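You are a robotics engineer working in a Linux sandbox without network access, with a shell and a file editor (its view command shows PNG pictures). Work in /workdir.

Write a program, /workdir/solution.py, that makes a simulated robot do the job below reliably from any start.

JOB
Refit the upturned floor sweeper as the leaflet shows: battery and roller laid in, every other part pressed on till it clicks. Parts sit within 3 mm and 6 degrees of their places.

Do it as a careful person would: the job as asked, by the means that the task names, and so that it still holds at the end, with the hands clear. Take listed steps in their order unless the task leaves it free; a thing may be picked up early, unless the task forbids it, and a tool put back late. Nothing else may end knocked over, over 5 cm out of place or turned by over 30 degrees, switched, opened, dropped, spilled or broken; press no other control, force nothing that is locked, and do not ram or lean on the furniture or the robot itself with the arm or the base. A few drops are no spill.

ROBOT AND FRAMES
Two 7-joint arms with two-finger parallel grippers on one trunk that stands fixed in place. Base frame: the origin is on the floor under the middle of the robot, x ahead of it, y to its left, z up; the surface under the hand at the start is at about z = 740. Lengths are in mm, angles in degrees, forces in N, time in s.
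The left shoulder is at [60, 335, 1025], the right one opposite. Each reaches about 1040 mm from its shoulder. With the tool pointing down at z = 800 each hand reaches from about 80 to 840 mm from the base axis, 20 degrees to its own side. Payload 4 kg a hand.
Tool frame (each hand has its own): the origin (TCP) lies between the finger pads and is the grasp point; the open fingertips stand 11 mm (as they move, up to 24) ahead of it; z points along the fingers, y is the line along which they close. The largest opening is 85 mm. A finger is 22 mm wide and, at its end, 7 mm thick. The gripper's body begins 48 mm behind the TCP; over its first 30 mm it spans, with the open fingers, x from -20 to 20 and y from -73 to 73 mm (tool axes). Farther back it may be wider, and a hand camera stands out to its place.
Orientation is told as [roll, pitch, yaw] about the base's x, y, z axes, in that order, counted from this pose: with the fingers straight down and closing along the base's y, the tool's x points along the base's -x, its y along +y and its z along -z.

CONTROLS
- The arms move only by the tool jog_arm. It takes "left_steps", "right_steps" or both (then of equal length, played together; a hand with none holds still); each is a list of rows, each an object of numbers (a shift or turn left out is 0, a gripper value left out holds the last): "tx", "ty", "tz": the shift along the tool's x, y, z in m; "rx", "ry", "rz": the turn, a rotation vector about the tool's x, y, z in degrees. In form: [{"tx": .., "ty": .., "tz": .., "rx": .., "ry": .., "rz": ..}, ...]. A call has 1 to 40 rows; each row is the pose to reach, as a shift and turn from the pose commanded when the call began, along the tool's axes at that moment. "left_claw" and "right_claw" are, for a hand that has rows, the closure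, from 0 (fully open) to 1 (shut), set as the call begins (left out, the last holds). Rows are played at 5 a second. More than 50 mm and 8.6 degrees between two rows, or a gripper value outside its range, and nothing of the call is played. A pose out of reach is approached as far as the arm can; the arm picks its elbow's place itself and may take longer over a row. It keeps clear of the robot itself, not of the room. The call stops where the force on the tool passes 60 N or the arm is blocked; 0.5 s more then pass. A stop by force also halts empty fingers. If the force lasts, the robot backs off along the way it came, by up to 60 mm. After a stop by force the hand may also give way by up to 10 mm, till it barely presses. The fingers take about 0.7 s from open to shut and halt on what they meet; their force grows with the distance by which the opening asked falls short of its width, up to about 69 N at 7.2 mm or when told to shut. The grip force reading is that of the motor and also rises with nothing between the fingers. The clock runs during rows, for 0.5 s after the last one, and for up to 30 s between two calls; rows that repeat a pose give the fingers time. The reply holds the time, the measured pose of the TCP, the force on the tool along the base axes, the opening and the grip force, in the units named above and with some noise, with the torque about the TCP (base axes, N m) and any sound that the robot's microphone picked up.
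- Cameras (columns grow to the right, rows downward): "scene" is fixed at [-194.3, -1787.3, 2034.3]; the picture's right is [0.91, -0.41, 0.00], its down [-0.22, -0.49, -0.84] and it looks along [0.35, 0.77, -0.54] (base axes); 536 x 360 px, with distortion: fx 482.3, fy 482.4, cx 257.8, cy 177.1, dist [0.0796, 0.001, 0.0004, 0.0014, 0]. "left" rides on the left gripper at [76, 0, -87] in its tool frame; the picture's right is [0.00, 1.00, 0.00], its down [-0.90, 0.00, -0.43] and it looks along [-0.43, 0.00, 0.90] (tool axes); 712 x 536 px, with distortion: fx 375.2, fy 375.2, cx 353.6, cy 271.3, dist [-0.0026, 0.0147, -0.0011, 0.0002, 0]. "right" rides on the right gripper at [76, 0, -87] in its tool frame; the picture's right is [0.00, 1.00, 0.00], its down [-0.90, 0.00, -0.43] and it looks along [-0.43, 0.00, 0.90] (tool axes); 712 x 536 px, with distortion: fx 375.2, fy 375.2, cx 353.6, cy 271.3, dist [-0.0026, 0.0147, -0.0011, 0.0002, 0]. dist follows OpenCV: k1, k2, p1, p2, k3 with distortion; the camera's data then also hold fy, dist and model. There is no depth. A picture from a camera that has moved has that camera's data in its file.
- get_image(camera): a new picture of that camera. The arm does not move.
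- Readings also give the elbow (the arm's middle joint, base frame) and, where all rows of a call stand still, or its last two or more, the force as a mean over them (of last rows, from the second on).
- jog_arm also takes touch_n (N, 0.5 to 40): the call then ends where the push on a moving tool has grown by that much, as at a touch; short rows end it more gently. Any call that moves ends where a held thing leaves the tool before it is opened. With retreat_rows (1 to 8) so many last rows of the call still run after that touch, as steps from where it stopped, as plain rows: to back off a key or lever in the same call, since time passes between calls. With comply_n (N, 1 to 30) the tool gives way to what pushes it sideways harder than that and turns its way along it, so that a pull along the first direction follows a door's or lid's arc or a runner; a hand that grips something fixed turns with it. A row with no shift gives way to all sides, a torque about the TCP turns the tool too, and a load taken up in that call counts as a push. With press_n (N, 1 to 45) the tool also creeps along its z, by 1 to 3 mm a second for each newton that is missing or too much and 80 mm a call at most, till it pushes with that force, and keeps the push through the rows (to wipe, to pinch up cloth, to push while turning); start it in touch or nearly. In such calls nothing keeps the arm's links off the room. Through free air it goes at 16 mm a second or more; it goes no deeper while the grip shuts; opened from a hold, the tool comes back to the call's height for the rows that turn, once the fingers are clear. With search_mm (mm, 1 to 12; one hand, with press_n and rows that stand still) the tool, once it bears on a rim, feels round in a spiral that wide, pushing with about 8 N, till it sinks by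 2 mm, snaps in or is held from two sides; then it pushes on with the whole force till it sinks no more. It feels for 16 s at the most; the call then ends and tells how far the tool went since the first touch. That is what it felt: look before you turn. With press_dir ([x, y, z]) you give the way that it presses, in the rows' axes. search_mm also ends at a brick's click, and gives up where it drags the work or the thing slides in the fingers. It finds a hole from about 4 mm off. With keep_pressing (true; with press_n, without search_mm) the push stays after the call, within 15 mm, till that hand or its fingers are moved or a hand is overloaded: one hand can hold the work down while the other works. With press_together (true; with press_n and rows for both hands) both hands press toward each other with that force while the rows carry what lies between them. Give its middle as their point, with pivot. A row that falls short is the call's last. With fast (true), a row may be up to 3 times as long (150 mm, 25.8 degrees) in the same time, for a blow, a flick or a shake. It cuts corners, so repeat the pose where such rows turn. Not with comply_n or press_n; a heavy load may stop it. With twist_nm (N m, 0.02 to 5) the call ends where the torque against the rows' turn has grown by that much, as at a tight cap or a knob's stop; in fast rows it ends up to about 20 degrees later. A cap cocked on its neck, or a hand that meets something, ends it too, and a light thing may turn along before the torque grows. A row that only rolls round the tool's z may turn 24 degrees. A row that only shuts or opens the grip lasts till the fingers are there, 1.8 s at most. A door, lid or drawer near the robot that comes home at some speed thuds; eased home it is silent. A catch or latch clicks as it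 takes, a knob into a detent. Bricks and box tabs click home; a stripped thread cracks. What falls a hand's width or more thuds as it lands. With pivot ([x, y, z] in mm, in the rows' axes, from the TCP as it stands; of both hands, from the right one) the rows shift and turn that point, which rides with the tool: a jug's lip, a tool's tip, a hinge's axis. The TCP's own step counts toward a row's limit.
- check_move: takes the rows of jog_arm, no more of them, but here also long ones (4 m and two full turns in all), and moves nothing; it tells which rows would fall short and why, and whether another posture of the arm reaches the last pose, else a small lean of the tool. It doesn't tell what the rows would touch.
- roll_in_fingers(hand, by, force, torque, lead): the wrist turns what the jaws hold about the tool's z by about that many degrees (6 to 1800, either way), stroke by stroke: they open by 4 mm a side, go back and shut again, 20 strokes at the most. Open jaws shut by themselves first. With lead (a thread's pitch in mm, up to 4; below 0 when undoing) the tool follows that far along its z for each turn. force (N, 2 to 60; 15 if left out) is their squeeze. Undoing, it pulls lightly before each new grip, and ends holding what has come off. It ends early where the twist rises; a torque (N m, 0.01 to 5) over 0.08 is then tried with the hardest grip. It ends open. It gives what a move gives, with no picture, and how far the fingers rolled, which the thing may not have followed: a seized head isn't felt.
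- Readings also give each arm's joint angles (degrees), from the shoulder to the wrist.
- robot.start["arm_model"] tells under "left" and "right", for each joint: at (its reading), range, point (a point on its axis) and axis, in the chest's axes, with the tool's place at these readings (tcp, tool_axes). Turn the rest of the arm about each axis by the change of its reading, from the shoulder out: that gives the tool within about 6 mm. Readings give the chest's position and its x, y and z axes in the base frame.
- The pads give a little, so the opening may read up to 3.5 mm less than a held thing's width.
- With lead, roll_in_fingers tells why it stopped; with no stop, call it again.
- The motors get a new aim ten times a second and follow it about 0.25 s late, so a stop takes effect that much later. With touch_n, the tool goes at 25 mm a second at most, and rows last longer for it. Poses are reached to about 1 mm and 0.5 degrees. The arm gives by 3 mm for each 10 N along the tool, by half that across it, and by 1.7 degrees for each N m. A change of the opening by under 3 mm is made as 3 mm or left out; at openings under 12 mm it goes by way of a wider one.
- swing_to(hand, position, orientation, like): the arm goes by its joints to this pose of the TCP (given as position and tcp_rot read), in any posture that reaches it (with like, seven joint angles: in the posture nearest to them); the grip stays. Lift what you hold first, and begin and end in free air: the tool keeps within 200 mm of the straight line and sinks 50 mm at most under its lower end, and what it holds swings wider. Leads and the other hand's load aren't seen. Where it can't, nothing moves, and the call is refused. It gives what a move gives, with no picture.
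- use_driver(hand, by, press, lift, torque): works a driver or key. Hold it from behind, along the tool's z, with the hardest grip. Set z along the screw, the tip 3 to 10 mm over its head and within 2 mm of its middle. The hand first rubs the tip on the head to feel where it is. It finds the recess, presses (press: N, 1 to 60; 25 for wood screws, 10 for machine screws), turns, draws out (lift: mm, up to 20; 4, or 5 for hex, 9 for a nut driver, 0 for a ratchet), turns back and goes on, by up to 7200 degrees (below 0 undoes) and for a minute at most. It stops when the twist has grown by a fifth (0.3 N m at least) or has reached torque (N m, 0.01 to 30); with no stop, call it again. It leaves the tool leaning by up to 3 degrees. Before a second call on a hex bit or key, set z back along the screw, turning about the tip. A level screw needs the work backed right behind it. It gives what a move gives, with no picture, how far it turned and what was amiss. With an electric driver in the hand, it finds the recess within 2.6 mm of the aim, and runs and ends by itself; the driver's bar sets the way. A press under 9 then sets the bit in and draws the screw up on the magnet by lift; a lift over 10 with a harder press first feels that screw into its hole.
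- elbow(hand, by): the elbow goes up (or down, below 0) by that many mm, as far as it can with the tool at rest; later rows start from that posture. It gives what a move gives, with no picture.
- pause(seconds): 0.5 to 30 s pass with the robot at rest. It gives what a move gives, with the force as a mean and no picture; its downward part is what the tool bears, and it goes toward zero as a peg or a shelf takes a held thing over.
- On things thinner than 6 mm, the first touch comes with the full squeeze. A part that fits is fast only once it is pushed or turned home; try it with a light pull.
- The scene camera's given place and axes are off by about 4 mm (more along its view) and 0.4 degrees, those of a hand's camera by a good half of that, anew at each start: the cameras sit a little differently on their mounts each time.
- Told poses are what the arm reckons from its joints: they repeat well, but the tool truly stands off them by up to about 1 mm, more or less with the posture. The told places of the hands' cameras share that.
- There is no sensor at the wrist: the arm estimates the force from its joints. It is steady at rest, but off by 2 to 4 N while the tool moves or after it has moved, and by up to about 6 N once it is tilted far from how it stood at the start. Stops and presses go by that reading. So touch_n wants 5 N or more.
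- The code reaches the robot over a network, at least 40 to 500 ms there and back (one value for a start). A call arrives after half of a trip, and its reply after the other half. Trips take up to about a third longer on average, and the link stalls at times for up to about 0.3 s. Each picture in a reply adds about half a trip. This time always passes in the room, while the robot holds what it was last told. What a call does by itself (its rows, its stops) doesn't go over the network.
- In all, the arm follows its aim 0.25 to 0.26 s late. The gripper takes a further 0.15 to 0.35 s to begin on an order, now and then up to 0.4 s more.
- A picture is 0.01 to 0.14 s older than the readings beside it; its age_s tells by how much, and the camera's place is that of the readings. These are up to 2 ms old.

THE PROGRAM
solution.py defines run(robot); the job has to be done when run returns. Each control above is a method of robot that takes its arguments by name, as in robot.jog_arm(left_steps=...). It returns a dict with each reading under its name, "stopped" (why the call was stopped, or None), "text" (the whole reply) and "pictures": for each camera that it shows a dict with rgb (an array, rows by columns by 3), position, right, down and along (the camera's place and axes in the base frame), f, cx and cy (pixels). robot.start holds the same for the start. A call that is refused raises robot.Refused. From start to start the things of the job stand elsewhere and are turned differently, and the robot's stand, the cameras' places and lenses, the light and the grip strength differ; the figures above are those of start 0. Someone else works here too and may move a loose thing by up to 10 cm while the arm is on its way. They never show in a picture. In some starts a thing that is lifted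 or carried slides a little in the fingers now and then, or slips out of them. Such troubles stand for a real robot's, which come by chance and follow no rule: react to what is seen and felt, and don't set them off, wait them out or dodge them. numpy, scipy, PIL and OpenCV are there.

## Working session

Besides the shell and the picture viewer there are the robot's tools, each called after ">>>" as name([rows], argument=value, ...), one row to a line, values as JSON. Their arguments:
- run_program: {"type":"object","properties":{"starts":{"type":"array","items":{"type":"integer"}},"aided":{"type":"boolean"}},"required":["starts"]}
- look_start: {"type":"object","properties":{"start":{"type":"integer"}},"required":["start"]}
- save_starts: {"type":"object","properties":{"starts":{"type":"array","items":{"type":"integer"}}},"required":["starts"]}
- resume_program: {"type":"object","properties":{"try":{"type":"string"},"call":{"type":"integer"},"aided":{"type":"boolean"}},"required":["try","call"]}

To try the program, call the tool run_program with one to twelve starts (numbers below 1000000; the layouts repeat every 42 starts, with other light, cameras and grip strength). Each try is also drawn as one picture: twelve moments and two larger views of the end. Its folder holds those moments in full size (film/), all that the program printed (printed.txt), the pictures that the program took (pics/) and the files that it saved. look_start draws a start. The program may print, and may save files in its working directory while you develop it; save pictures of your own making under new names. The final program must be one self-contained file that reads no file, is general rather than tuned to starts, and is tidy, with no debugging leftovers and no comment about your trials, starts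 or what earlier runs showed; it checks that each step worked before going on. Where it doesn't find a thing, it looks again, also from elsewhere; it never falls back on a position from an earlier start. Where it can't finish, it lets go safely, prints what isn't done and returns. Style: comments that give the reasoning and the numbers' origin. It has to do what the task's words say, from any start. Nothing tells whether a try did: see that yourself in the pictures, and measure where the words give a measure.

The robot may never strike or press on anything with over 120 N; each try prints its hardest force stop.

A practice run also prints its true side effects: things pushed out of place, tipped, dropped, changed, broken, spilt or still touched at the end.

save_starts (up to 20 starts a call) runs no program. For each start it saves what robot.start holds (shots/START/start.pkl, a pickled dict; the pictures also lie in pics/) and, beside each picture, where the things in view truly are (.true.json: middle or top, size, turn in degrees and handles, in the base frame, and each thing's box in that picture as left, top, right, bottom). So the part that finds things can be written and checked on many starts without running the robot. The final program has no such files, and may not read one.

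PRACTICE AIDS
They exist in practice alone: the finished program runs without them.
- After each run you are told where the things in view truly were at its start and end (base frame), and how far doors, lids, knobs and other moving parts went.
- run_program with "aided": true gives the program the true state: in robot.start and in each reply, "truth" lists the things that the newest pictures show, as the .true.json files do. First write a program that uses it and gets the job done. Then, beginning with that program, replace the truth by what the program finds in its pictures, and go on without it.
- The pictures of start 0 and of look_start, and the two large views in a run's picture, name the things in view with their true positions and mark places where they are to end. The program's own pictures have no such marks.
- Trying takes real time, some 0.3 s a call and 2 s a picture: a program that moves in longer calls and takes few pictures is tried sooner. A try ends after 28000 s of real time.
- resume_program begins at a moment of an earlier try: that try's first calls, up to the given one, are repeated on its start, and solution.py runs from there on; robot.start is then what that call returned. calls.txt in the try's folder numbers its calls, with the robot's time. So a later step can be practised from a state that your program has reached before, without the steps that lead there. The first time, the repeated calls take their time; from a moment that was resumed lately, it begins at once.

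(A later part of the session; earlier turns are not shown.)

View /workdir/tmp/a.png

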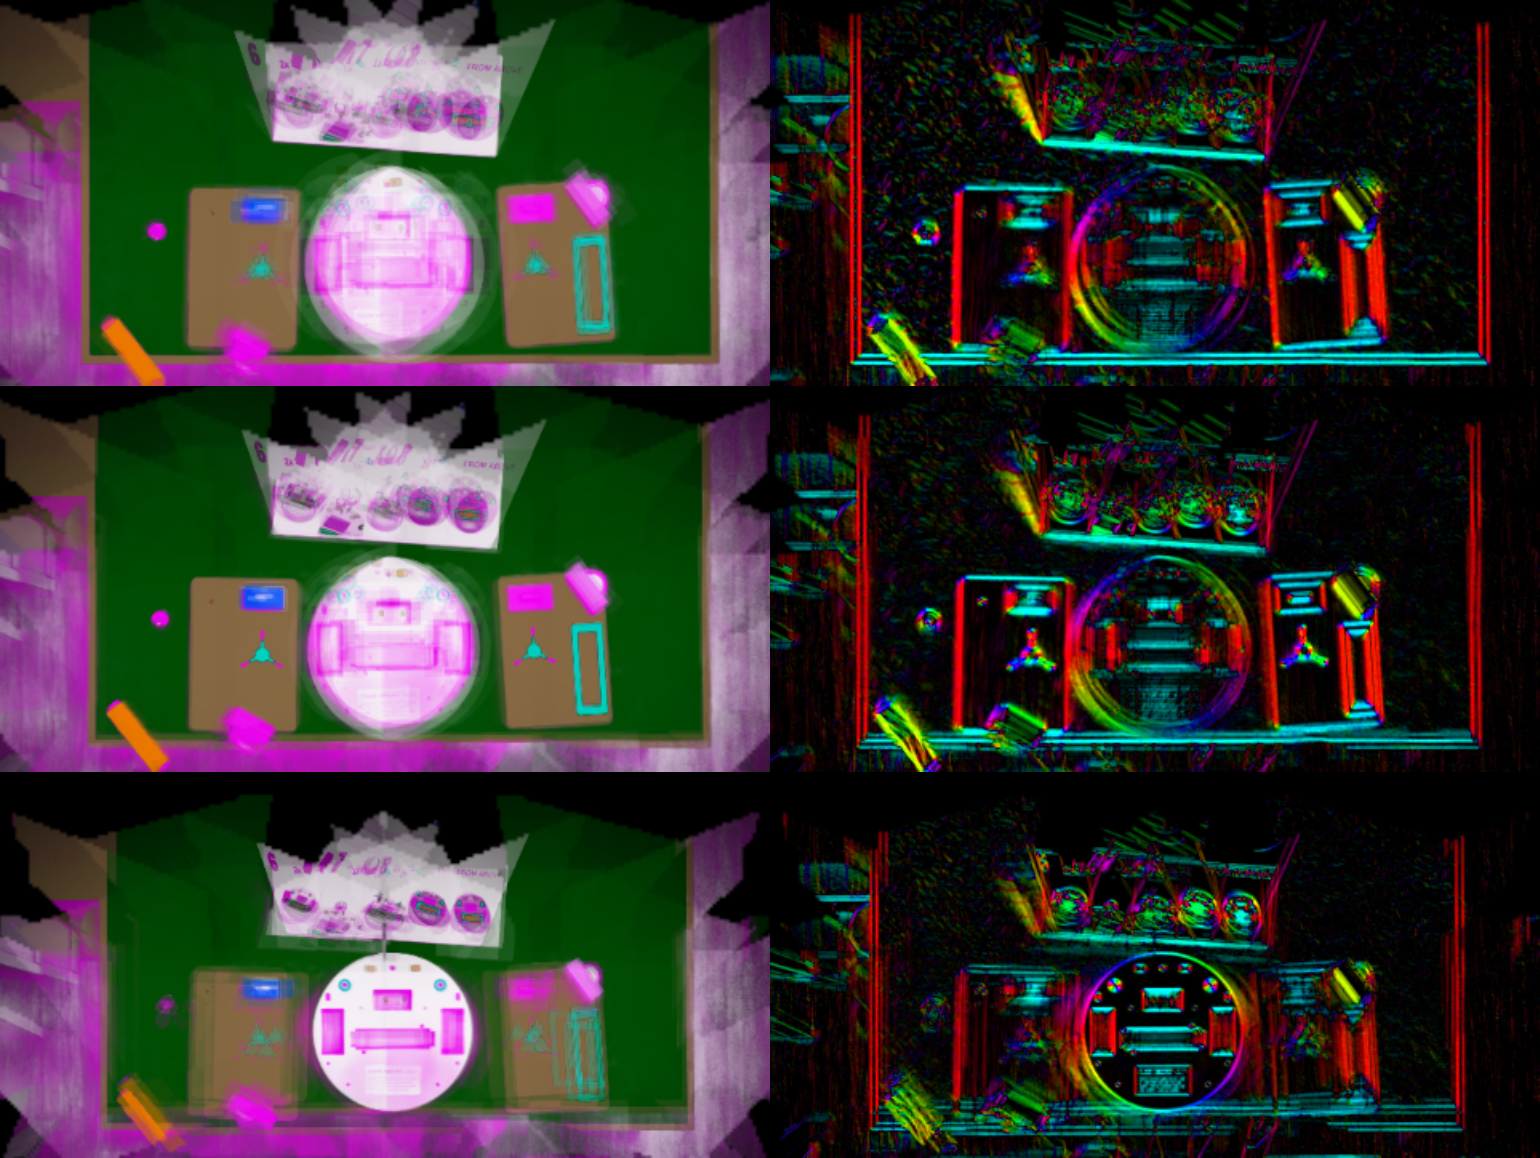

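```bash
cd /workdir && ls -la . src dev runs | head -100 && cat src/p0_head.py src/p1_geom.py src/p2_models.py
```

```text
.:
total 68
drwxr-xr-x  9 agent agent  4096 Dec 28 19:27 .
drwxr-xr-x 22 root  root   4096 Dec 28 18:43 ..
drwxr-xr-x  2 agent agent  4096 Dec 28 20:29 dev
drwxr-xr-x  2 agent agent  4096 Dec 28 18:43 pics
drwxr-xr-x 21 agent agent  4096 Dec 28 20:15 runs
drwxr-xr-x 34 agent agent  4096 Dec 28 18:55 shots
-rw-r--r--  1 agent agent 28703 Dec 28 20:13 solution.py
drwxr-xr-x  2 agent agent  4096 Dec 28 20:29 src
drwxr-xr-x  3 agent agent  4096 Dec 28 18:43 start0
drwxr-xr-x  2 agent agent  4096 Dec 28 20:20 tmp

dev:
total 100
drwxr-xr-x 2 agent agent 4096 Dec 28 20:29 .
drwxr-xr-x 9 agent agent 4096 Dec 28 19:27 ..
-rw-r--r-- 1 agent agent  738 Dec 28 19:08 cam0.py
-rw-r--r-- 1 agent agent 2799 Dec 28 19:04 kin0.py
-rw-r--r-- 1 agent agent 1727 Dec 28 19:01 lib0.py
-rw-r--r-- 1 agent agent  972 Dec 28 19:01 mont.py
-rw-r--r-- 1 agent agent 2292 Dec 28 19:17 mv0.py
-rw-r--r-- 1 agent agent  971 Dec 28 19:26 side.py
-rw-r--r-- 1 agent agent 1487 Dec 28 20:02 t1.py
-rw-r--r-- 1 agent agent 1953 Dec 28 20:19 t10.py
-rw-r--r-- 1 agent agent 1145 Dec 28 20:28 t11.py
-rw-r--r-- 1 agent agent  667 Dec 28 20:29 t12.py
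-rw-r--r-- 1 agent agent 1025 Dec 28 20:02 t2.py
-rw-r--r-- 1 agent agent  906 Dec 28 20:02 t3.py
-rw-r--r-- 1 agent agent 1959 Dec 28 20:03 t4.py
-rw-r--r-- 1 agent agent 2212 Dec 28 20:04 t5.py
-rw-r--r-- 1 agent agent 1060 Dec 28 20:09 t6.py
-rw-r--r-- 1 agent agent 1006 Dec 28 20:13 t7.py
-rw-r--r-- 1 agent agent  482 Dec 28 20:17 t8.py
-rw-r--r-- 1 agent agent 1615 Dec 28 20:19 t9.py
-rw-r--r-- 1 agent agent  464 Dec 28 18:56 tab.py
-rw-r--r-- 1 agent agent  727 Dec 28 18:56 tab2.py
-rw-r--r-- 1 agent agent 1743 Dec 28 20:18 tools.py
-rw-r--r-- 1 agent agent 1796 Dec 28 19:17 x1.py
-rw-r--r-- 1 agent agent  906 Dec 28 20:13 x2.py

runs:
total 84
drwxr-xr-x 21 agent agent 4096 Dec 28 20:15 .
drwxr-xr-x  9 agent agent 4096 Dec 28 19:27 ..
drwxr-xr-x  3 agent agent 4096 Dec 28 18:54 002_start1
drwxr-xr-x  4 agent agent 4096 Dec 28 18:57 004_start1
drwxr-xr-x  4 agent agent 4096 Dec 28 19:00 005_start1
drwxr-xr-x  4 agent agent 4096 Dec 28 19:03 006_start1
drwxr-xr-x  4 agent agent 4096 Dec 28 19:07 007_start1
drwxr-xr-x  4 agent agent 4096 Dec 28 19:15 008_start0
drwxr-xr-x  4 agent agent 4096 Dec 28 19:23 009_start24
drwxr-xr-x  4 agent agent 4096 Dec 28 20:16 010_start10
drwxr-xr-x  4 agent agent 4096 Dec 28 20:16 010_start13
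drwxr-xr-x  4 agent agent 4096 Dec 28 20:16 010_start14
drwxr-xr-x  4 agent agent 4096 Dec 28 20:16 010_start17
drwxr-xr-x  4 agent agent 4096 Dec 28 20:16 010_start2
drwxr-xr-x  4 agent agent 4096 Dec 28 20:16 010_start22
drwxr-xr-x  4 agent agent 4096 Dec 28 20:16 010_start27
drwxr-xr-x  4 agent agent 4096 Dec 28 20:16 010_start29
drwxr-xr-x  4 agent agent 4096 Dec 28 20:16 010_start3
drwxr-xr-x  4 agent agent 4096 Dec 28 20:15 010_start30
drwxr-xr-x  4 agent agent 4096 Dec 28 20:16 010_start5
drwxr-xr-x  4 agent agent 4096 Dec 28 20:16 010_start7

src:
total 60
drwxr-xr-x 2 agent agent  4096 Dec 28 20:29 .
drwxr-xr-x 9 agent agent  4096 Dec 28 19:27 ..
-rw-r--r-- 1 agent agent   209 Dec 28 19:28 p0_head.py
-rw-r--r-- 1 agent agent  7732 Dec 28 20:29 p1_geom.py
-rw-r--r-- 1 agent agent  5434 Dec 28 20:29 p2_models.py
-rw-r--r-- 1 agent agent 11895 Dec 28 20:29 p3_vision.py
-rw-r--r-- 1 agent agent  9892 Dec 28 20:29 p4_search.py
-rw-r--r-- 1 agent agent  5907 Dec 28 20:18 p5_arm.py
import itertools
from dataclasses import dataclass, field

import cv2
import numpy as np
from scipy.linalg import block_diag
from scipy.spatial import ConvexHull
from scipy.spatial.transform import Rotation


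# ----------------------------------------------------------------------------
# Geometry. Lengths are in mm, angles in degrees, poses are 4 x 4 matrices.
# ----------------------------------------------------------------------------
X, Y, Z = np.eye(3)
DOWN = np.diag([-1.0, 1.0, -1.0, 1.0])  # the tool at roll = pitch = yaw = 0


def unit(v):
    v = np.asarray(v, float)
    return v / np.maximum(np.linalg.norm(v, axis=-1, keepdims=True), 1e-12)


def pose(position=(0, 0, 0), rotation=np.eye(3)):
    T = np.eye(4)
    T[:3, :3], T[:3, 3] = rotation, position
    return T


def shift(x=0.0, y=0.0, z=0.0):
    return pose((x, y, z))


def turn(axis, degrees):
    return pose(rotation=cv2.Rodrigues(unit(axis) * np.radians(degrees))[0])


def inv(T):
    return pose(-T[:3, :3].T @ T[:3, 3], T[:3, :3].T)


def apply(T, points):
    return points @ T[:3, :3].T + T[:3, 3]


def nudged(T, step):
    """T moved by step[:3] and turned about its own origin by step[3:] (radians)."""
    return pose(T[:3, 3] + step[:3], cv2.Rodrigues(np.array(step[3:], float))[0] @ T[:3, :3])


def offset(A, B):
    """The step that takes A to B, in the form that nudged() takes."""
    return np.r_[B[:3, 3] - A[:3, 3], Rotation.from_matrix(B[:3, :3] @ A[:3, :3].T).as_rotvec()]


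def apart(A, B):
    """Distance and angle between two poses."""
    step = offset(A, B)
    return np.linalg.norm(step[:3]), np.degrees(np.linalg.norm(step[3:]))


def angle(a, b):
    return np.degrees(np.arccos(np.clip(unit(a) @ unit(b), -1, 1)))


def heading(v):
    return np.degrees(np.arctan2(v[1], v[0]))


def wrap(degrees):
    return (degrees + 180) % 360 - 180


def swing(a, b):
    """The shortest turn that takes direction a to direction b."""
    axis = np.cross(a, b)
    if np.linalg.norm(axis) < 1e-9:
        axis = np.cross(a, X if abs(unit(a)[0]) < 0.9 else Y)
    return turn(axis, angle(a, b))


def box(x, y, z, chamfer=0.0):
    """Corners of a box. x and y are half sizes or ranges; the chamfer is at its foot."""
    (x0, x1), (y0, y1) = ((-v, v) if np.isscalar(v) else v for v in (x, y))
    levels = ((z[0], chamfer), (z[0] + chamfer, 0), (z[1], 0))
    return np.array([(a, b, h) for h, c in levels for a in (x0 + c, x1 - c) for b in (y0 + c, y1 - c)])


def lathe(profile, sides=32):
    """Corners of a body turned about z from (radius, height) pairs."""
    a = np.arange(sides) * 2 * np.pi / sides
    return np.array([(r * np.cos(t), r * np.sin(t), h) for r, h in profile for t in a])


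def circle(x, y, radius):
    return lathe([(radius, 0)], int(np.clip(2.5 * radius, 16, 180))) + (x, y, 0)


def rectangle(x, y, half_x, half_y):
    return np.array([(x + a * half_x, y + b * half_y, 0) for a, b in ((-1, -1), (1, -1), (1, 1), (-1, 1))])


def along_edge(a, b, spacing):
    n = max(1, round(np.linalg.norm(b - a) / spacing))
    return a + (b - a) * ((np.arange(n) + 0.5) / n)[:, None], (b - a) / n


class Solid:
    """A union of convex pieces, each given by its corners."""

    def __init__(self, pieces):
        self.hulls = [ConvexHull(corners) for corners in pieces]
        planes = [np.unique(h.equations.round(5), axis=0) for h in self.hulls]
        self.first = np.cumsum([0] + [len(p) for p in planes[:-1]])
        self.normals, self.offsets = np.vstack(planes)[:, :3], np.vstack(planes)[:, 3]
        self.corners = np.vstack([h.points[h.vertices] for h in self.hulls])
        self.middle = (self.corners.min(0) + self.corners.max(0)) / 2
        self.radius = np.linalg.norm(self.corners - self.middle, axis=1).max()

    def piece_distances(self, points):
        return np.maximum.reduceat(points @ self.normals.T + self.offsets, self.first, axis=1)

    def distance(self, points):
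        """Signed distance; off a corner it errs on the near side."""
        return self.piece_distances(points).min(1)

    def hides(self, points, eye, grow=-0.2):
        """Which of the points' sight lines to the eye pass through the solid."""
        near = points @ self.normals.T + (self.offsets - grow)
        far = self.normals @ eye + (self.offsets - grow)
        cut = near / np.where(near == far, 1e-9, near - far)
        enter = np.where(near > 0, np.where(far > 0, 2.0, cut), 0.0)
        leave = np.where((near <= 0) & (far > 0), cut, 1.0)
        return (np.maximum.reduceat(enter, self.first, axis=1)
                < np.minimum.reduceat(leave, self.first, axis=1)).any(1)


class Model(Solid):
    """A solid with coloured pieces and the edges that a camera can see on it.

    Lines are closed outlines drawn on a face that looks along +z (or along `facing`).
    """

    def __init__(self, pieces, lines=(), facing=Z, spacing=3.0, edges=True):
        super().__init__([corners for _, corners in pieces])
        samples, patches = [], []
        generator = np.random.default_rng(0)
        for index, ((colour, _), hull) in enumerate(zip(pieces, self.hulls)):
            normals = hull.equations[:, :3]
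            for face, corners in enumerate(hull.simplices):
                for k, other in enumerate(hull.neighbors[face]):
                    if edges and other > face and normals[face] @ normals[other] < 0.9999:
                        points, step = along_edge(*hull.points[np.delete(corners, k)], spacing)
                        samples += [(p, step, normals[face], normals[other], index) for p in points]
            triangles = hull.points[hull.simplices]
            area = np.linalg.norm(np.cross(*(triangles[:, 1:] - triangles[:, :1]).swapaxes(0, 1)), axis=1) / 2
            for face in generator.choice(len(area), int(area.sum() / spacing ** 2 / 2) + 1, p=area / area.sum()):
                patches.append((generator.dirichlet([1, 1, 1]) @ triangles[face], normals[face], colour))
        for line in lines:
            for a, b in zip(line, np.roll(line, -1, 0)):
                points, step = along_edge(a, b, spacing)
                samples += [(p, step, facing, facing, -1) for p in points]
        points, steps, side_a, side_b, owner = map(np.array, zip(*samples))
        # A bend of over 50 degrees shows as a line; a gentler one only as an outline.
        sharp = (np.einsum("ij,ij->i", side_a, side_b) < 0.64) | (owner < 0)
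        # No edge shows where it is buried in another piece or where a face runs on flush past it.
        buried, flush = True, False
        for a, b in ((side_a, side_b), (side_b, side_a)):
            onward = unit(b - a * np.einsum("ij,ij->i", a, b)[:, None])
            buried &= self.distance(points - 0.3 * onward + 0.3 * a) < 0
            flush |= ((self.distance(points + 0.6 * onward - 0.1 * a) < 0)
                      & (self.distance(points + 0.6 * onward + 0.1 * a) > 0) & sharp)
        keep = (owner < 0) | ~(buried | flush)
        self.points, self.steps, self.sharp = points[keep], steps[keep], sharp[keep]
        self.side_a, self.side_b = side_a[keep], side_b[keep]
        points, normals, colours = map(np.array, zip(*patches))
        keep = (self.distance(points + 0.3 * normals) > 0.1) & (colours != "")
        self.patches, self.patch_normals, self.patch_colours = points[keep], normals[keep], colours[keep]

    def seen_edges(self, eye):
        """Indices of the edge samples that show from the eye (in the model's frame)."""
        sight = eye - self.points
        a, b = (np.einsum("ij,ij->i", side, sight) > 0 for side in (self.side_a, self.side_b))
        index = np.flatnonzero((a != b) | (a & self.sharp))
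        return index[~self.hides(self.points[index], eye)]

    def seen_patches(self, eye):
        sight = unit(eye - self.patches)
        index = np.flatnonzero(np.einsum("ij,ij->i", self.patch_normals, sight) > 0.3)
        return index[~self.hides(self.patches[index], eye)]


# ----------------------------------------------------------------------------
# The things of the job, as measured in close pictures from several sides.
# ----------------------------------------------------------------------------
def rounded_slab(x, half_y, z, radius):
    """Corners of a slab that spans the range x, with its upright edges rounded."""
    arc = np.radians(np.arange(0, 91, 30))
    return np.array([(end + sx * radius * (np.cos(a) - 1), sy * (half_y + radius * (np.sin(a) - 1)), h)
                     for end, sx in zip(x, (-1, 1)) for sy in (-1, 1) for a in arc for h in z])


def stem(radius, length):
    return lathe([(radius, 0), (radius, 3 - length), (radius - 1.4, -length)], 16)


def tuft(k):
    """The two pieces of a side brush's k-th arm, which rises by 7 degrees."""
    T = turn(Z, 90 + 120 * k) @ shift(z=5.5) @ turn(Y, 83)
    return [("teal", apply(T, lathe([(2, 11), (2, 25.5)], 12))),
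            ("", apply(T, lathe([(1.3, 25.5), (4, 46)], 12) * (0.5, 1, 1)))]


HALF_TURN = [np.eye(4), turn(Z, 180)]
ALONG_X = turn(Y, 90)
AXLE = shift(z=33) @ ALONG_X

BATTERY = Model([("blue", box(36, 19, (0, 26), 2.5)), ("white", box(15, 4, (26, 35.5)))])
COVER = Model([("grey", box(36, 19, (-6, 0), 2.0)), ("grey", box(43, 25, (0, 3))), ("grey", box(19, 5.7, (3, 12.6)))])
ROLLER = Model([("orange", apply(ALONG_X, lathe([(16.7, -69), (16.7, 69)], 24))),
                ("grey", box((69, 79), 14, (-8, 8))), ("grey", box((-79, -69), 14, (-8, 8)))])
GUARD = Model([("teal", apply(T, corners)) for T in HALF_TURN for corners in (
    box(71, (18.5, 28.5), (0, 9)),
    np.vstack([rounded_slab((75, 85), 28.5, (0, 9), 4), box((71, 75), 28.5, (0, 9))]),
    stem(3, 7) + (55, 24.5, 0))])
DRIVE = Model([("grey", box(21, 43, (0, 35), 3.0)),
               ("grey", apply(AXLE, lathe([(26, -9.5), (28, -7.5), (28, 7.5), (26, 9.5)]))),
               ("grey", apply(AXLE, lathe([(18.5, -10), (18.5, 10)])))])
CASTOR = Model([("grey", lathe([(17, 0), (17, 11.5)])),
                ("white", lathe([(13 * np.cos(a), 11 + 13 * np.sin(a)) for a in np.radians([0, 18, 36, 54, 71, 88])], 20)),
                ("grey", stem(4, 14))], spacing=2.0)
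BRUSH = Model([("teal", lathe([(12.7, 0), (12.7, 12)])), ("grey", stem(4, 10))] + tuft(0) + tuft(1) + tuft(2), spacing=2.0)

# The sweeper's frame lies in the middle of its upturned floor, with y toward the castor.
SWEEPER_RADIUS, SWEEPER_HEIGHT = 150.0, 70.0
TROUGH = np.array([(sx * x, -14 + sx * y, 0) for sx in (1, -1)
                   for x, y in ((70.5, -20), (70.5, -14.5), (79.5, -14.5), (79.5, 14.5), (70.5, 14.5), (70.5, 20))])
SWEEPER = Model(
    [("white", lathe([(SWEEPER_RADIUS, 0), (SWEEPER_RADIUS, -SWEEPER_HEIGHT)], 48))],
    [circle(0, 0, SWEEPER_RADIUS), circle(0, 121, 4.5), rectangle(0, 60, 36.5, 19.5), TROUGH,
     rectangle(0, -92, 52, 27.5), circle(55, 10.5, 3.5), circle(-55, -38.5, 3.5)]
    + [line for s in (-1, 1) for line in (
        rectangle(113 * s, 0, 21.5, 43.5), rectangle(42 * s, 120, 9, 6), rectangle(122 * s, 66, 4, 7),
        circle(90 * s, 88, 11), circle(90 * s, 88, 7.5), circle(90 * s, 88, 4.5),
        circle(60 * s, 45, 3), circle(122 * s, -60, 3), circle(85 * s, -100, 3))],
    spacing=4.0, edges=False)
WELLS = [(rectangle(0, 60, 36.5, 19.5), 42), (TROUGH, 16), (rectangle(0, -14, 70.5, 20), 29),
         (rectangle(113, 0, 21.5, 43.5), 35), (rectangle(-113, 0, 21.5, 43.5), 35)]  # outline, depth
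BOARD = Model([("wood", rounded_slab((-100, 100), 145, (0, 18), 10))], spacing=8.0)
LEAFLET = Model([("white", np.array([(x, y, z) for x in (-210, 210) for y, z in ((-96, 0), (96, 0), (0, 265))]))], spacing=8.0)
TABLE = 740.0


# ----------------------------------------------------------------------------
# The hand, in the tool's frame, measured with the other hand's camera.
# ----------------------------------------------------------------------------
OPENING = 85.0


def fingertip(width):
    """How far the fingertips stand ahead of the TCP.

    The fingers swing on 57.5 mm links, which gives the stated 11 mm (open) to 24 mm (shut).
    """
    return np.sqrt(57.5 ** 2 - (width / 2 - 5.5) ** 2) - 33.0


def finger_pieces(width):
    w, tip = width / 2, fingertip(width)
    knuckle = np.array([(58 + 6 * w / 42.5, -64 - 23 * w / 42.5)])  # the outer link's upper end

    def link(half_x, ends, thick):
        return np.array([(x, y + dy, z + dz) for x in (-half_x, half_x) for y, z in ends
                         for dy in (-thick, thick) for dz in (-thick, thick)])

    one = [box(11, (w, w + 7), (tip - 38, tip)),
           box(8, (w + 7, w + 13), (tip - 38, tip - 6)),
           link(14, [(w + 7, tip - 45), (w + 23, tip - 50)], 7),
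           link(14, [(w + 23, tip - 50), knuckle[0]], 7),
           link(19, [(w + 8, tip - 47), (13, -80)], 6)]
    return [corners * (1, side, 1) for side in (1, -1) for corners in one]


HAND_PIECES = [np.vstack([box(20, 22, (-100, -48)), box(20, 42, (-100, -80))]),  # palm
               lathe([(39, -100), (39, -240)], 12),                              # gripper body and wrist
               box((-57, -33), 19, (-125, -82)),                                 # box on its back
               np.vstack([box((62, 97), 15, (-118, -84)), box((35, 40), 8, (-130, -115))]),  # hand camera
               box((35, 80), 48, (-176, -134)),                                  # the wrist's own camera
               lathe([(52, -240), (52, -355)], 12)]
```

```bash
cd /workdir && cat src/p3_vision.py
```

```text
# ----------------------------------------------------------------------------
# Pictures, and fitting a model's edges to them.
# ----------------------------------------------------------------------------
# Shades of each colour, measured on the things under varied light and glare: the means, then
# the spreads, of log(red / green), log(blue / green) and log(brightness / white).
SHADES = {
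    "blue": [(-0.14, 0.17, -0.22, 0.08, 0.06, 0.20), (-0.46, 0.34, -0.50, 0.10, 0.05, 0.25)],
    "teal": [(-0.46, -0.01, -0.30, 0.15, 0.03, 0.20), (-0.42, -0.07, -0.65, 0.15, 0.06, 0.30)],
    "orange": [(0.40, -0.67, -0.40, 0.05, 0.11, 0.14), (0.51, -0.87, -0.70, 0.06, 0.10, 0.25)],
    "grey": [(0.00, 0.00, -0.70, 0.025, 0.025, 0.32), (0.07, -0.09, -1.30, 0.06, 0.07, 0.40)],
    "white": [(0.00, 0.00, 0.00, 0.025, 0.025, 0.10), (0.01, -0.01, -0.15, 0.03, 0.03, 0.14)],
    "wood": [(0.11, -0.19, -0.11, 0.025, 0.04, 0.12), (0.16, -0.30, -0.45, 0.035, 0.06, 0.30)],
    "mat": [(-0.08, -0.10, -0.52, 0.025, 0.028, 0.16), (-0.08, -0.14, -1.00, 0.05, 0.05, 0.45)],
}
COLOURS = list(SHADES)


def colour_chances(rgb, white):
    """For each pixel, the chance of each of COLOURS."""
    rgb = rgb / white + 0.02
    features = np.log([rgb[..., 0] / rgb[..., 1], rgb[..., 2] / rgb[..., 1], rgb.mean(-1)])
    likely = [sum((1 + sum(((f - m) / s) ** 2 for f, m, s in zip(features, shade[:3], shade[3:])) / 6) ** -4.5
                  / float(np.prod(shade[3:])) for shade in shades) for shades in SHADES.values()]  # Student's t
    return np.stack(likely, -1) / (sum(likely) + 0.1)[..., None]


def slopes_of(rgb):
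    """Slopes of brightness and two colour differences, and the brightness to judge them by."""
    mix = np.float32([[0.33, 0.34, 0.33], [1.1, -1.1, 0], [0.45, 0.45, -0.9]])
    image = cv2.transform(cv2.GaussianBlur(rgb, (0, 0), 0.8), mix)
    return (np.dstack([cv2.Sobel(image, cv2.CV_32F, *d, scale=0.125) for d in ((1, 0), (0, 1))]),
            cv2.GaussianBlur(image[..., 0], (0, 0), 2.0) + 0.1)


def told_pose(picture):
    axes = np.array([picture["right"], picture["down"], picture["along"]]).T
    return pose(picture["position"], Rotation.from_matrix(axes).as_matrix())


class Camera:
    """What is learnt about one hand camera: its place on the hand and its colour cast."""

    def __init__(self, picture, tool):
        # Its told place and the tool's reading differ steadily by about 1 mm. The hand is
        # steered by the reading, so pictures are placed by it too, through the stated mount.
        self.bias = shift(*apply(tool, np.array([75.8, 0, -87])) - picture["position"])
        self.mount = inv(tool) @ self.bias @ told_pose(picture)
        self.error = np.eye(4)
        self.white = np.ones(3, np.float32)

    def balance(self, views):
        """The brightest broad area in pictures of the table is the sweeper's white floor."""
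        pixels = np.vstack([view.rgb[::6, ::6].reshape(-1, 3) for view in views if view.camera is self])
        low, high = np.percentile(pixels.min(1), [93, 98])
        self.white = np.median(pixels[(pixels.min(1) >= low) & (pixels.min(1) <= high)], axis=0)


class View:
    """One picture, with the pose of the hand that took it and what blocks its sight."""

    def __init__(self, picture, camera, width):
        self.camera, self.told = camera, camera.bias @ told_pose(picture)
        self.tool = self.told @ inv(camera.mount)
        self.focal = np.array([picture["f"], picture.get("fy", picture["f"])])
        self.centre = np.array([picture["cx"], picture["cy"]])
        self.lens = np.array(picture.get("dist", np.zeros(5)), float)
        self.fingers = Solid(finger_pieces(width) + HAND_PIECES[:1])
        self.rgb = picture["rgb"].astype(np.float32) / 255
        self.size = np.array(self.rgb.shape[1::-1])
        self.slopes, self.brightness = slopes_of(self.rgb)
        # Most of a picture is plain, so the median slope measures the grain.
        self.grain = float(np.median(np.linalg.norm(self.slopes[::3, ::3, :3], axis=2)))

    @property
    def frame(self):
        return self.told @ self.camera.error

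    def project(self, points):
        """Pixels of points given in the camera's frame."""
        x, y = (points[:, :2] / np.maximum(points[:, 2:], 1.0)).clip(-1.5, 1.5).T
        k1, k2, p1, p2, k3 = self.lens
        r = x * x + y * y
        bulge = 1 + r * (k1 + r * (k2 + r * k3))
        return np.c_[x * bulge + 2 * p1 * x * y + p2 * (r + 2 * x * x),
                     y * bulge + 2 * p2 * x * y + p1 * (r + 2 * y * y)] * self.focal + self.centre

    def pixels(self, points):
        return self.project(apply(inv(self.frame), points))

    def sees(self, points, blockers=()):
        """Which points lie in the picture with no finger or other thing before them."""
        pixels, eye = self.pixels(points), self.frame[:3, 3]
        seen = ((pixels > 4) & (pixels < self.size - 5)).all(1) & ((points - eye) @ self.frame[:3, 2] > 20)
        for solid, T, grow in [(self.fingers, self.tool, 1.5)] + [(*b, 0.5) for b in blockers]:
            back = inv(T)
            seen[seen] = ~solid.hides(apply(back, points[seen]), apply(back, eye), grow)
        return seen


def sample(image, pixels):
    grid = pixels.reshape(len(pixels), -1, 2).astype(np.float32)
    values = cv2.remap(image, grid, None, cv2.INTER_LINEAR, borderMode=cv2.BORDER_REPLICATE)
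    return values.reshape(pixels.shape[:-1] + image.shape[2:])


class Outline:
    """The edge samples of a model that one view shows, and where the picture has them."""

    def __init__(self, model, T, view, blockers):
        index = model.seen_edges(apply(inv(T), view.frame[:3, 3]))
        index = index[view.sees(apply(T, model.points[index]), blockers)]
        self.view, self.index = view, index
        self.points, self.steps = model.points[index], model.steps[index]

    def match(self, T, reach):
        """Look across each sample, up to `reach` pixels, for an edge that runs its way."""
        view = self.view
        local = inv(view.frame) @ T
        middle = view.project(apply(local, self.points))
        along = view.project(apply(local, self.points + self.steps)) - middle
        self.length = np.minimum(np.linalg.norm(along, axis=1), 8.0)
        along = unit(along)
        self.across = along[:, ::-1] * (1, -1)
        stride = 0.5 if reach < 4 else 1.0
        offsets = np.arange(-np.ceil(reach) - stride, np.ceil(reach) + 1.5 * stride, stride)
        line = middle[:, None] + offsets[:, None] * self.across[:, None]
        slopes = sum(sample(view.slopes, line + k * 0.3 * (self.length[:, None] * along)[:, None])
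                     for k in (-1, 0, 1)) / 3
        over, lengthwise = (np.linalg.norm(slopes[..., :3] * d[:, None, :1] + slopes[..., 3:] * d[:, None, 1:], axis=2)
                            for d in (self.across, along))
        contrast = (over - lengthwise - 1.2 * view.grain).clip(0)[:, 1:-1] / sample(view.brightness, line)[:, 1:-1]
        peak = (over[:, 1:-1] > over[:, :-2]) & (over[:, 1:-1] >= over[:, 2:])
        strength = peak * contrast / (contrast + 0.012)
        best = (strength * np.exp(-(offsets[1:-1] / reach) ** 2)).argmax(1)
        rows = np.arange(len(best))
        before, at, after = (over[rows, best + k] for k in range(3))
        self.gap = offsets[best + 1] + stride * (0.5 * (before - after) / (before - 2 * at + after - 1e-9)).clip(-1, 1)
        self.strength = strength[rows, best]
        self.found = middle + self.gap[:, None] * self.across

    def equations(self, T, scale):
        """Residuals, their weights, and their slopes by the model's and the camera's pose."""
        frame = self.view.frame
        world = apply(T, self.points)
        local = apply(inv(frame), world)
        residual = np.einsum("ij,ij->i", self.found - self.view.project(local), self.across)
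        slope = np.c_[self.across, -np.einsum("ij,ij->i", self.across, local[:, :2] / local[:, 2:])]
        slope *= self.view.focal[0] / local[:, 2:]
        in_world = slope @ frame[:3, :3].T
        # Neighbouring samples err alike: 25 px of edge count as one measurement good to 0.4 px.
        weight = self.strength ** 2 * self.length / 25 / 0.4 ** 2 / (1 + (residual / scale) ** 2) ** 2
        return (residual, weight, np.c_[in_world, np.cross(world - T[:3, 3], in_world)],
                -np.c_[slope, np.cross(local, slope)])


def outlines(model, T, views, blockers):
    return [o for o in (Outline(model, T, view, blockers) for view in views) if len(o.index) > 3]


def stiffness(*sigmas):
    """A prior's weights from its spreads in x, y, z (mm) and about them (degrees)."""
    return np.diag(1 / (np.array(sigmas, float) * np.r_[1, 1, 1, np.radians([1, 1, 1])]) ** 2)


FREE = stiffness(30, 30, 30, 30, 30, 30)
ROUGH, FINE = (9, 7, 5, 4, 3, 2.5, 2), (3, 2.5, 2, 2)  # search reaches in px, round by round


def fit(model, T, views, prior=FREE, anchor=None, reaches=ROUGH, blockers=()):
    """Move the model from T onto the views' edges; the prior holds it to the anchor pose."""
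    anchor = T if anchor is None else anchor
    for count, reach in enumerate(reaches):
        if count % 2 == 0:
            seen = outlines(model, T, views, blockers)
        for outline in seen:
            outline.match(T, reach)
        for _ in range(2):
            H, g = prior.copy(), prior @ offset(T, anchor)
            for outline in seen:
                residual, weight, J, _ = outline.equations(T, 0.6 * reach)
                H += J.T @ (J * weight[:, None])
                g += J.T @ (residual * weight)
            T = nudged(T, np.linalg.solve(H, g))
    return T


def edge_support(model, T, views, blockers=()):
    """The share of the visible edge length that the pictures confirm, and that length in px."""
    confirmed = total = 0.0
    for outline in outlines(model, T, views, blockers):
        outline.match(T, 2.5)
        confirmed += outline.length @ (outline.strength * np.exp(-0.5 * (outline.gap / 1.1) ** 2))
        total += outline.length.sum()
    return confirmed / (total + 20), total


def colour_support(model, T, views, blockers=()):
    """How well the model's visible surface has its own colours in the pictures, from 0 to 1."""
    chances = [0.0]
    for view in views:
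        index = model.seen_patches(apply(inv(T), view.frame[:3, 3]))[::3]
        index = index[view.sees(apply(T, model.patches[index]), blockers)]
        if len(index):
            seen = colour_chances(sample(view.rgb, view.pixels(apply(T, model.patches[index]))), view.camera.white)
            chances += [row[COLOURS.index(colour)] for row, colour in zip(seen, model.patch_colours[index])]
    return np.mean(chances)


def calibrate(model, T, views, prior, blockers=()):
    """Fit a model's pose and the cameras' errors on their mounts together."""
    cameras = list(dict.fromkeys(view.camera for view in views))
    mount = stiffness(2.5, 2.5, 2.5, 0.3, 0.3, 0.3)  # the stated size of these errors
    anchor = T
    for reach in ROUGH + FINE:
        seen = outlines(model, T, views, blockers)
        for outline in seen:
            outline.match(T, reach)
        for _ in range(2):
            H = block_diag(prior, *[mount] * len(cameras))
            g = H @ np.concatenate([offset(T, anchor)] + [offset(c.error, np.eye(4)) for c in cameras])
            for outline in seen:
                residual, weight, by_model, by_camera = outline.equations(T, 0.6 * reach)
                J = np.hstack([by_model] + [by_camera * (c is outline.view.camera) for c in cameras])
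                H += J.T @ (J * weight[:, None])
                g += J.T @ (residual * weight)
            steps = np.linalg.solve(H, g).reshape(-1, 6)
            T = nudged(T, steps[0])
            for camera, step in zip(cameras, steps[1:]):
                camera.error = camera.error @ nudged(np.eye(4), step)
    return T
```

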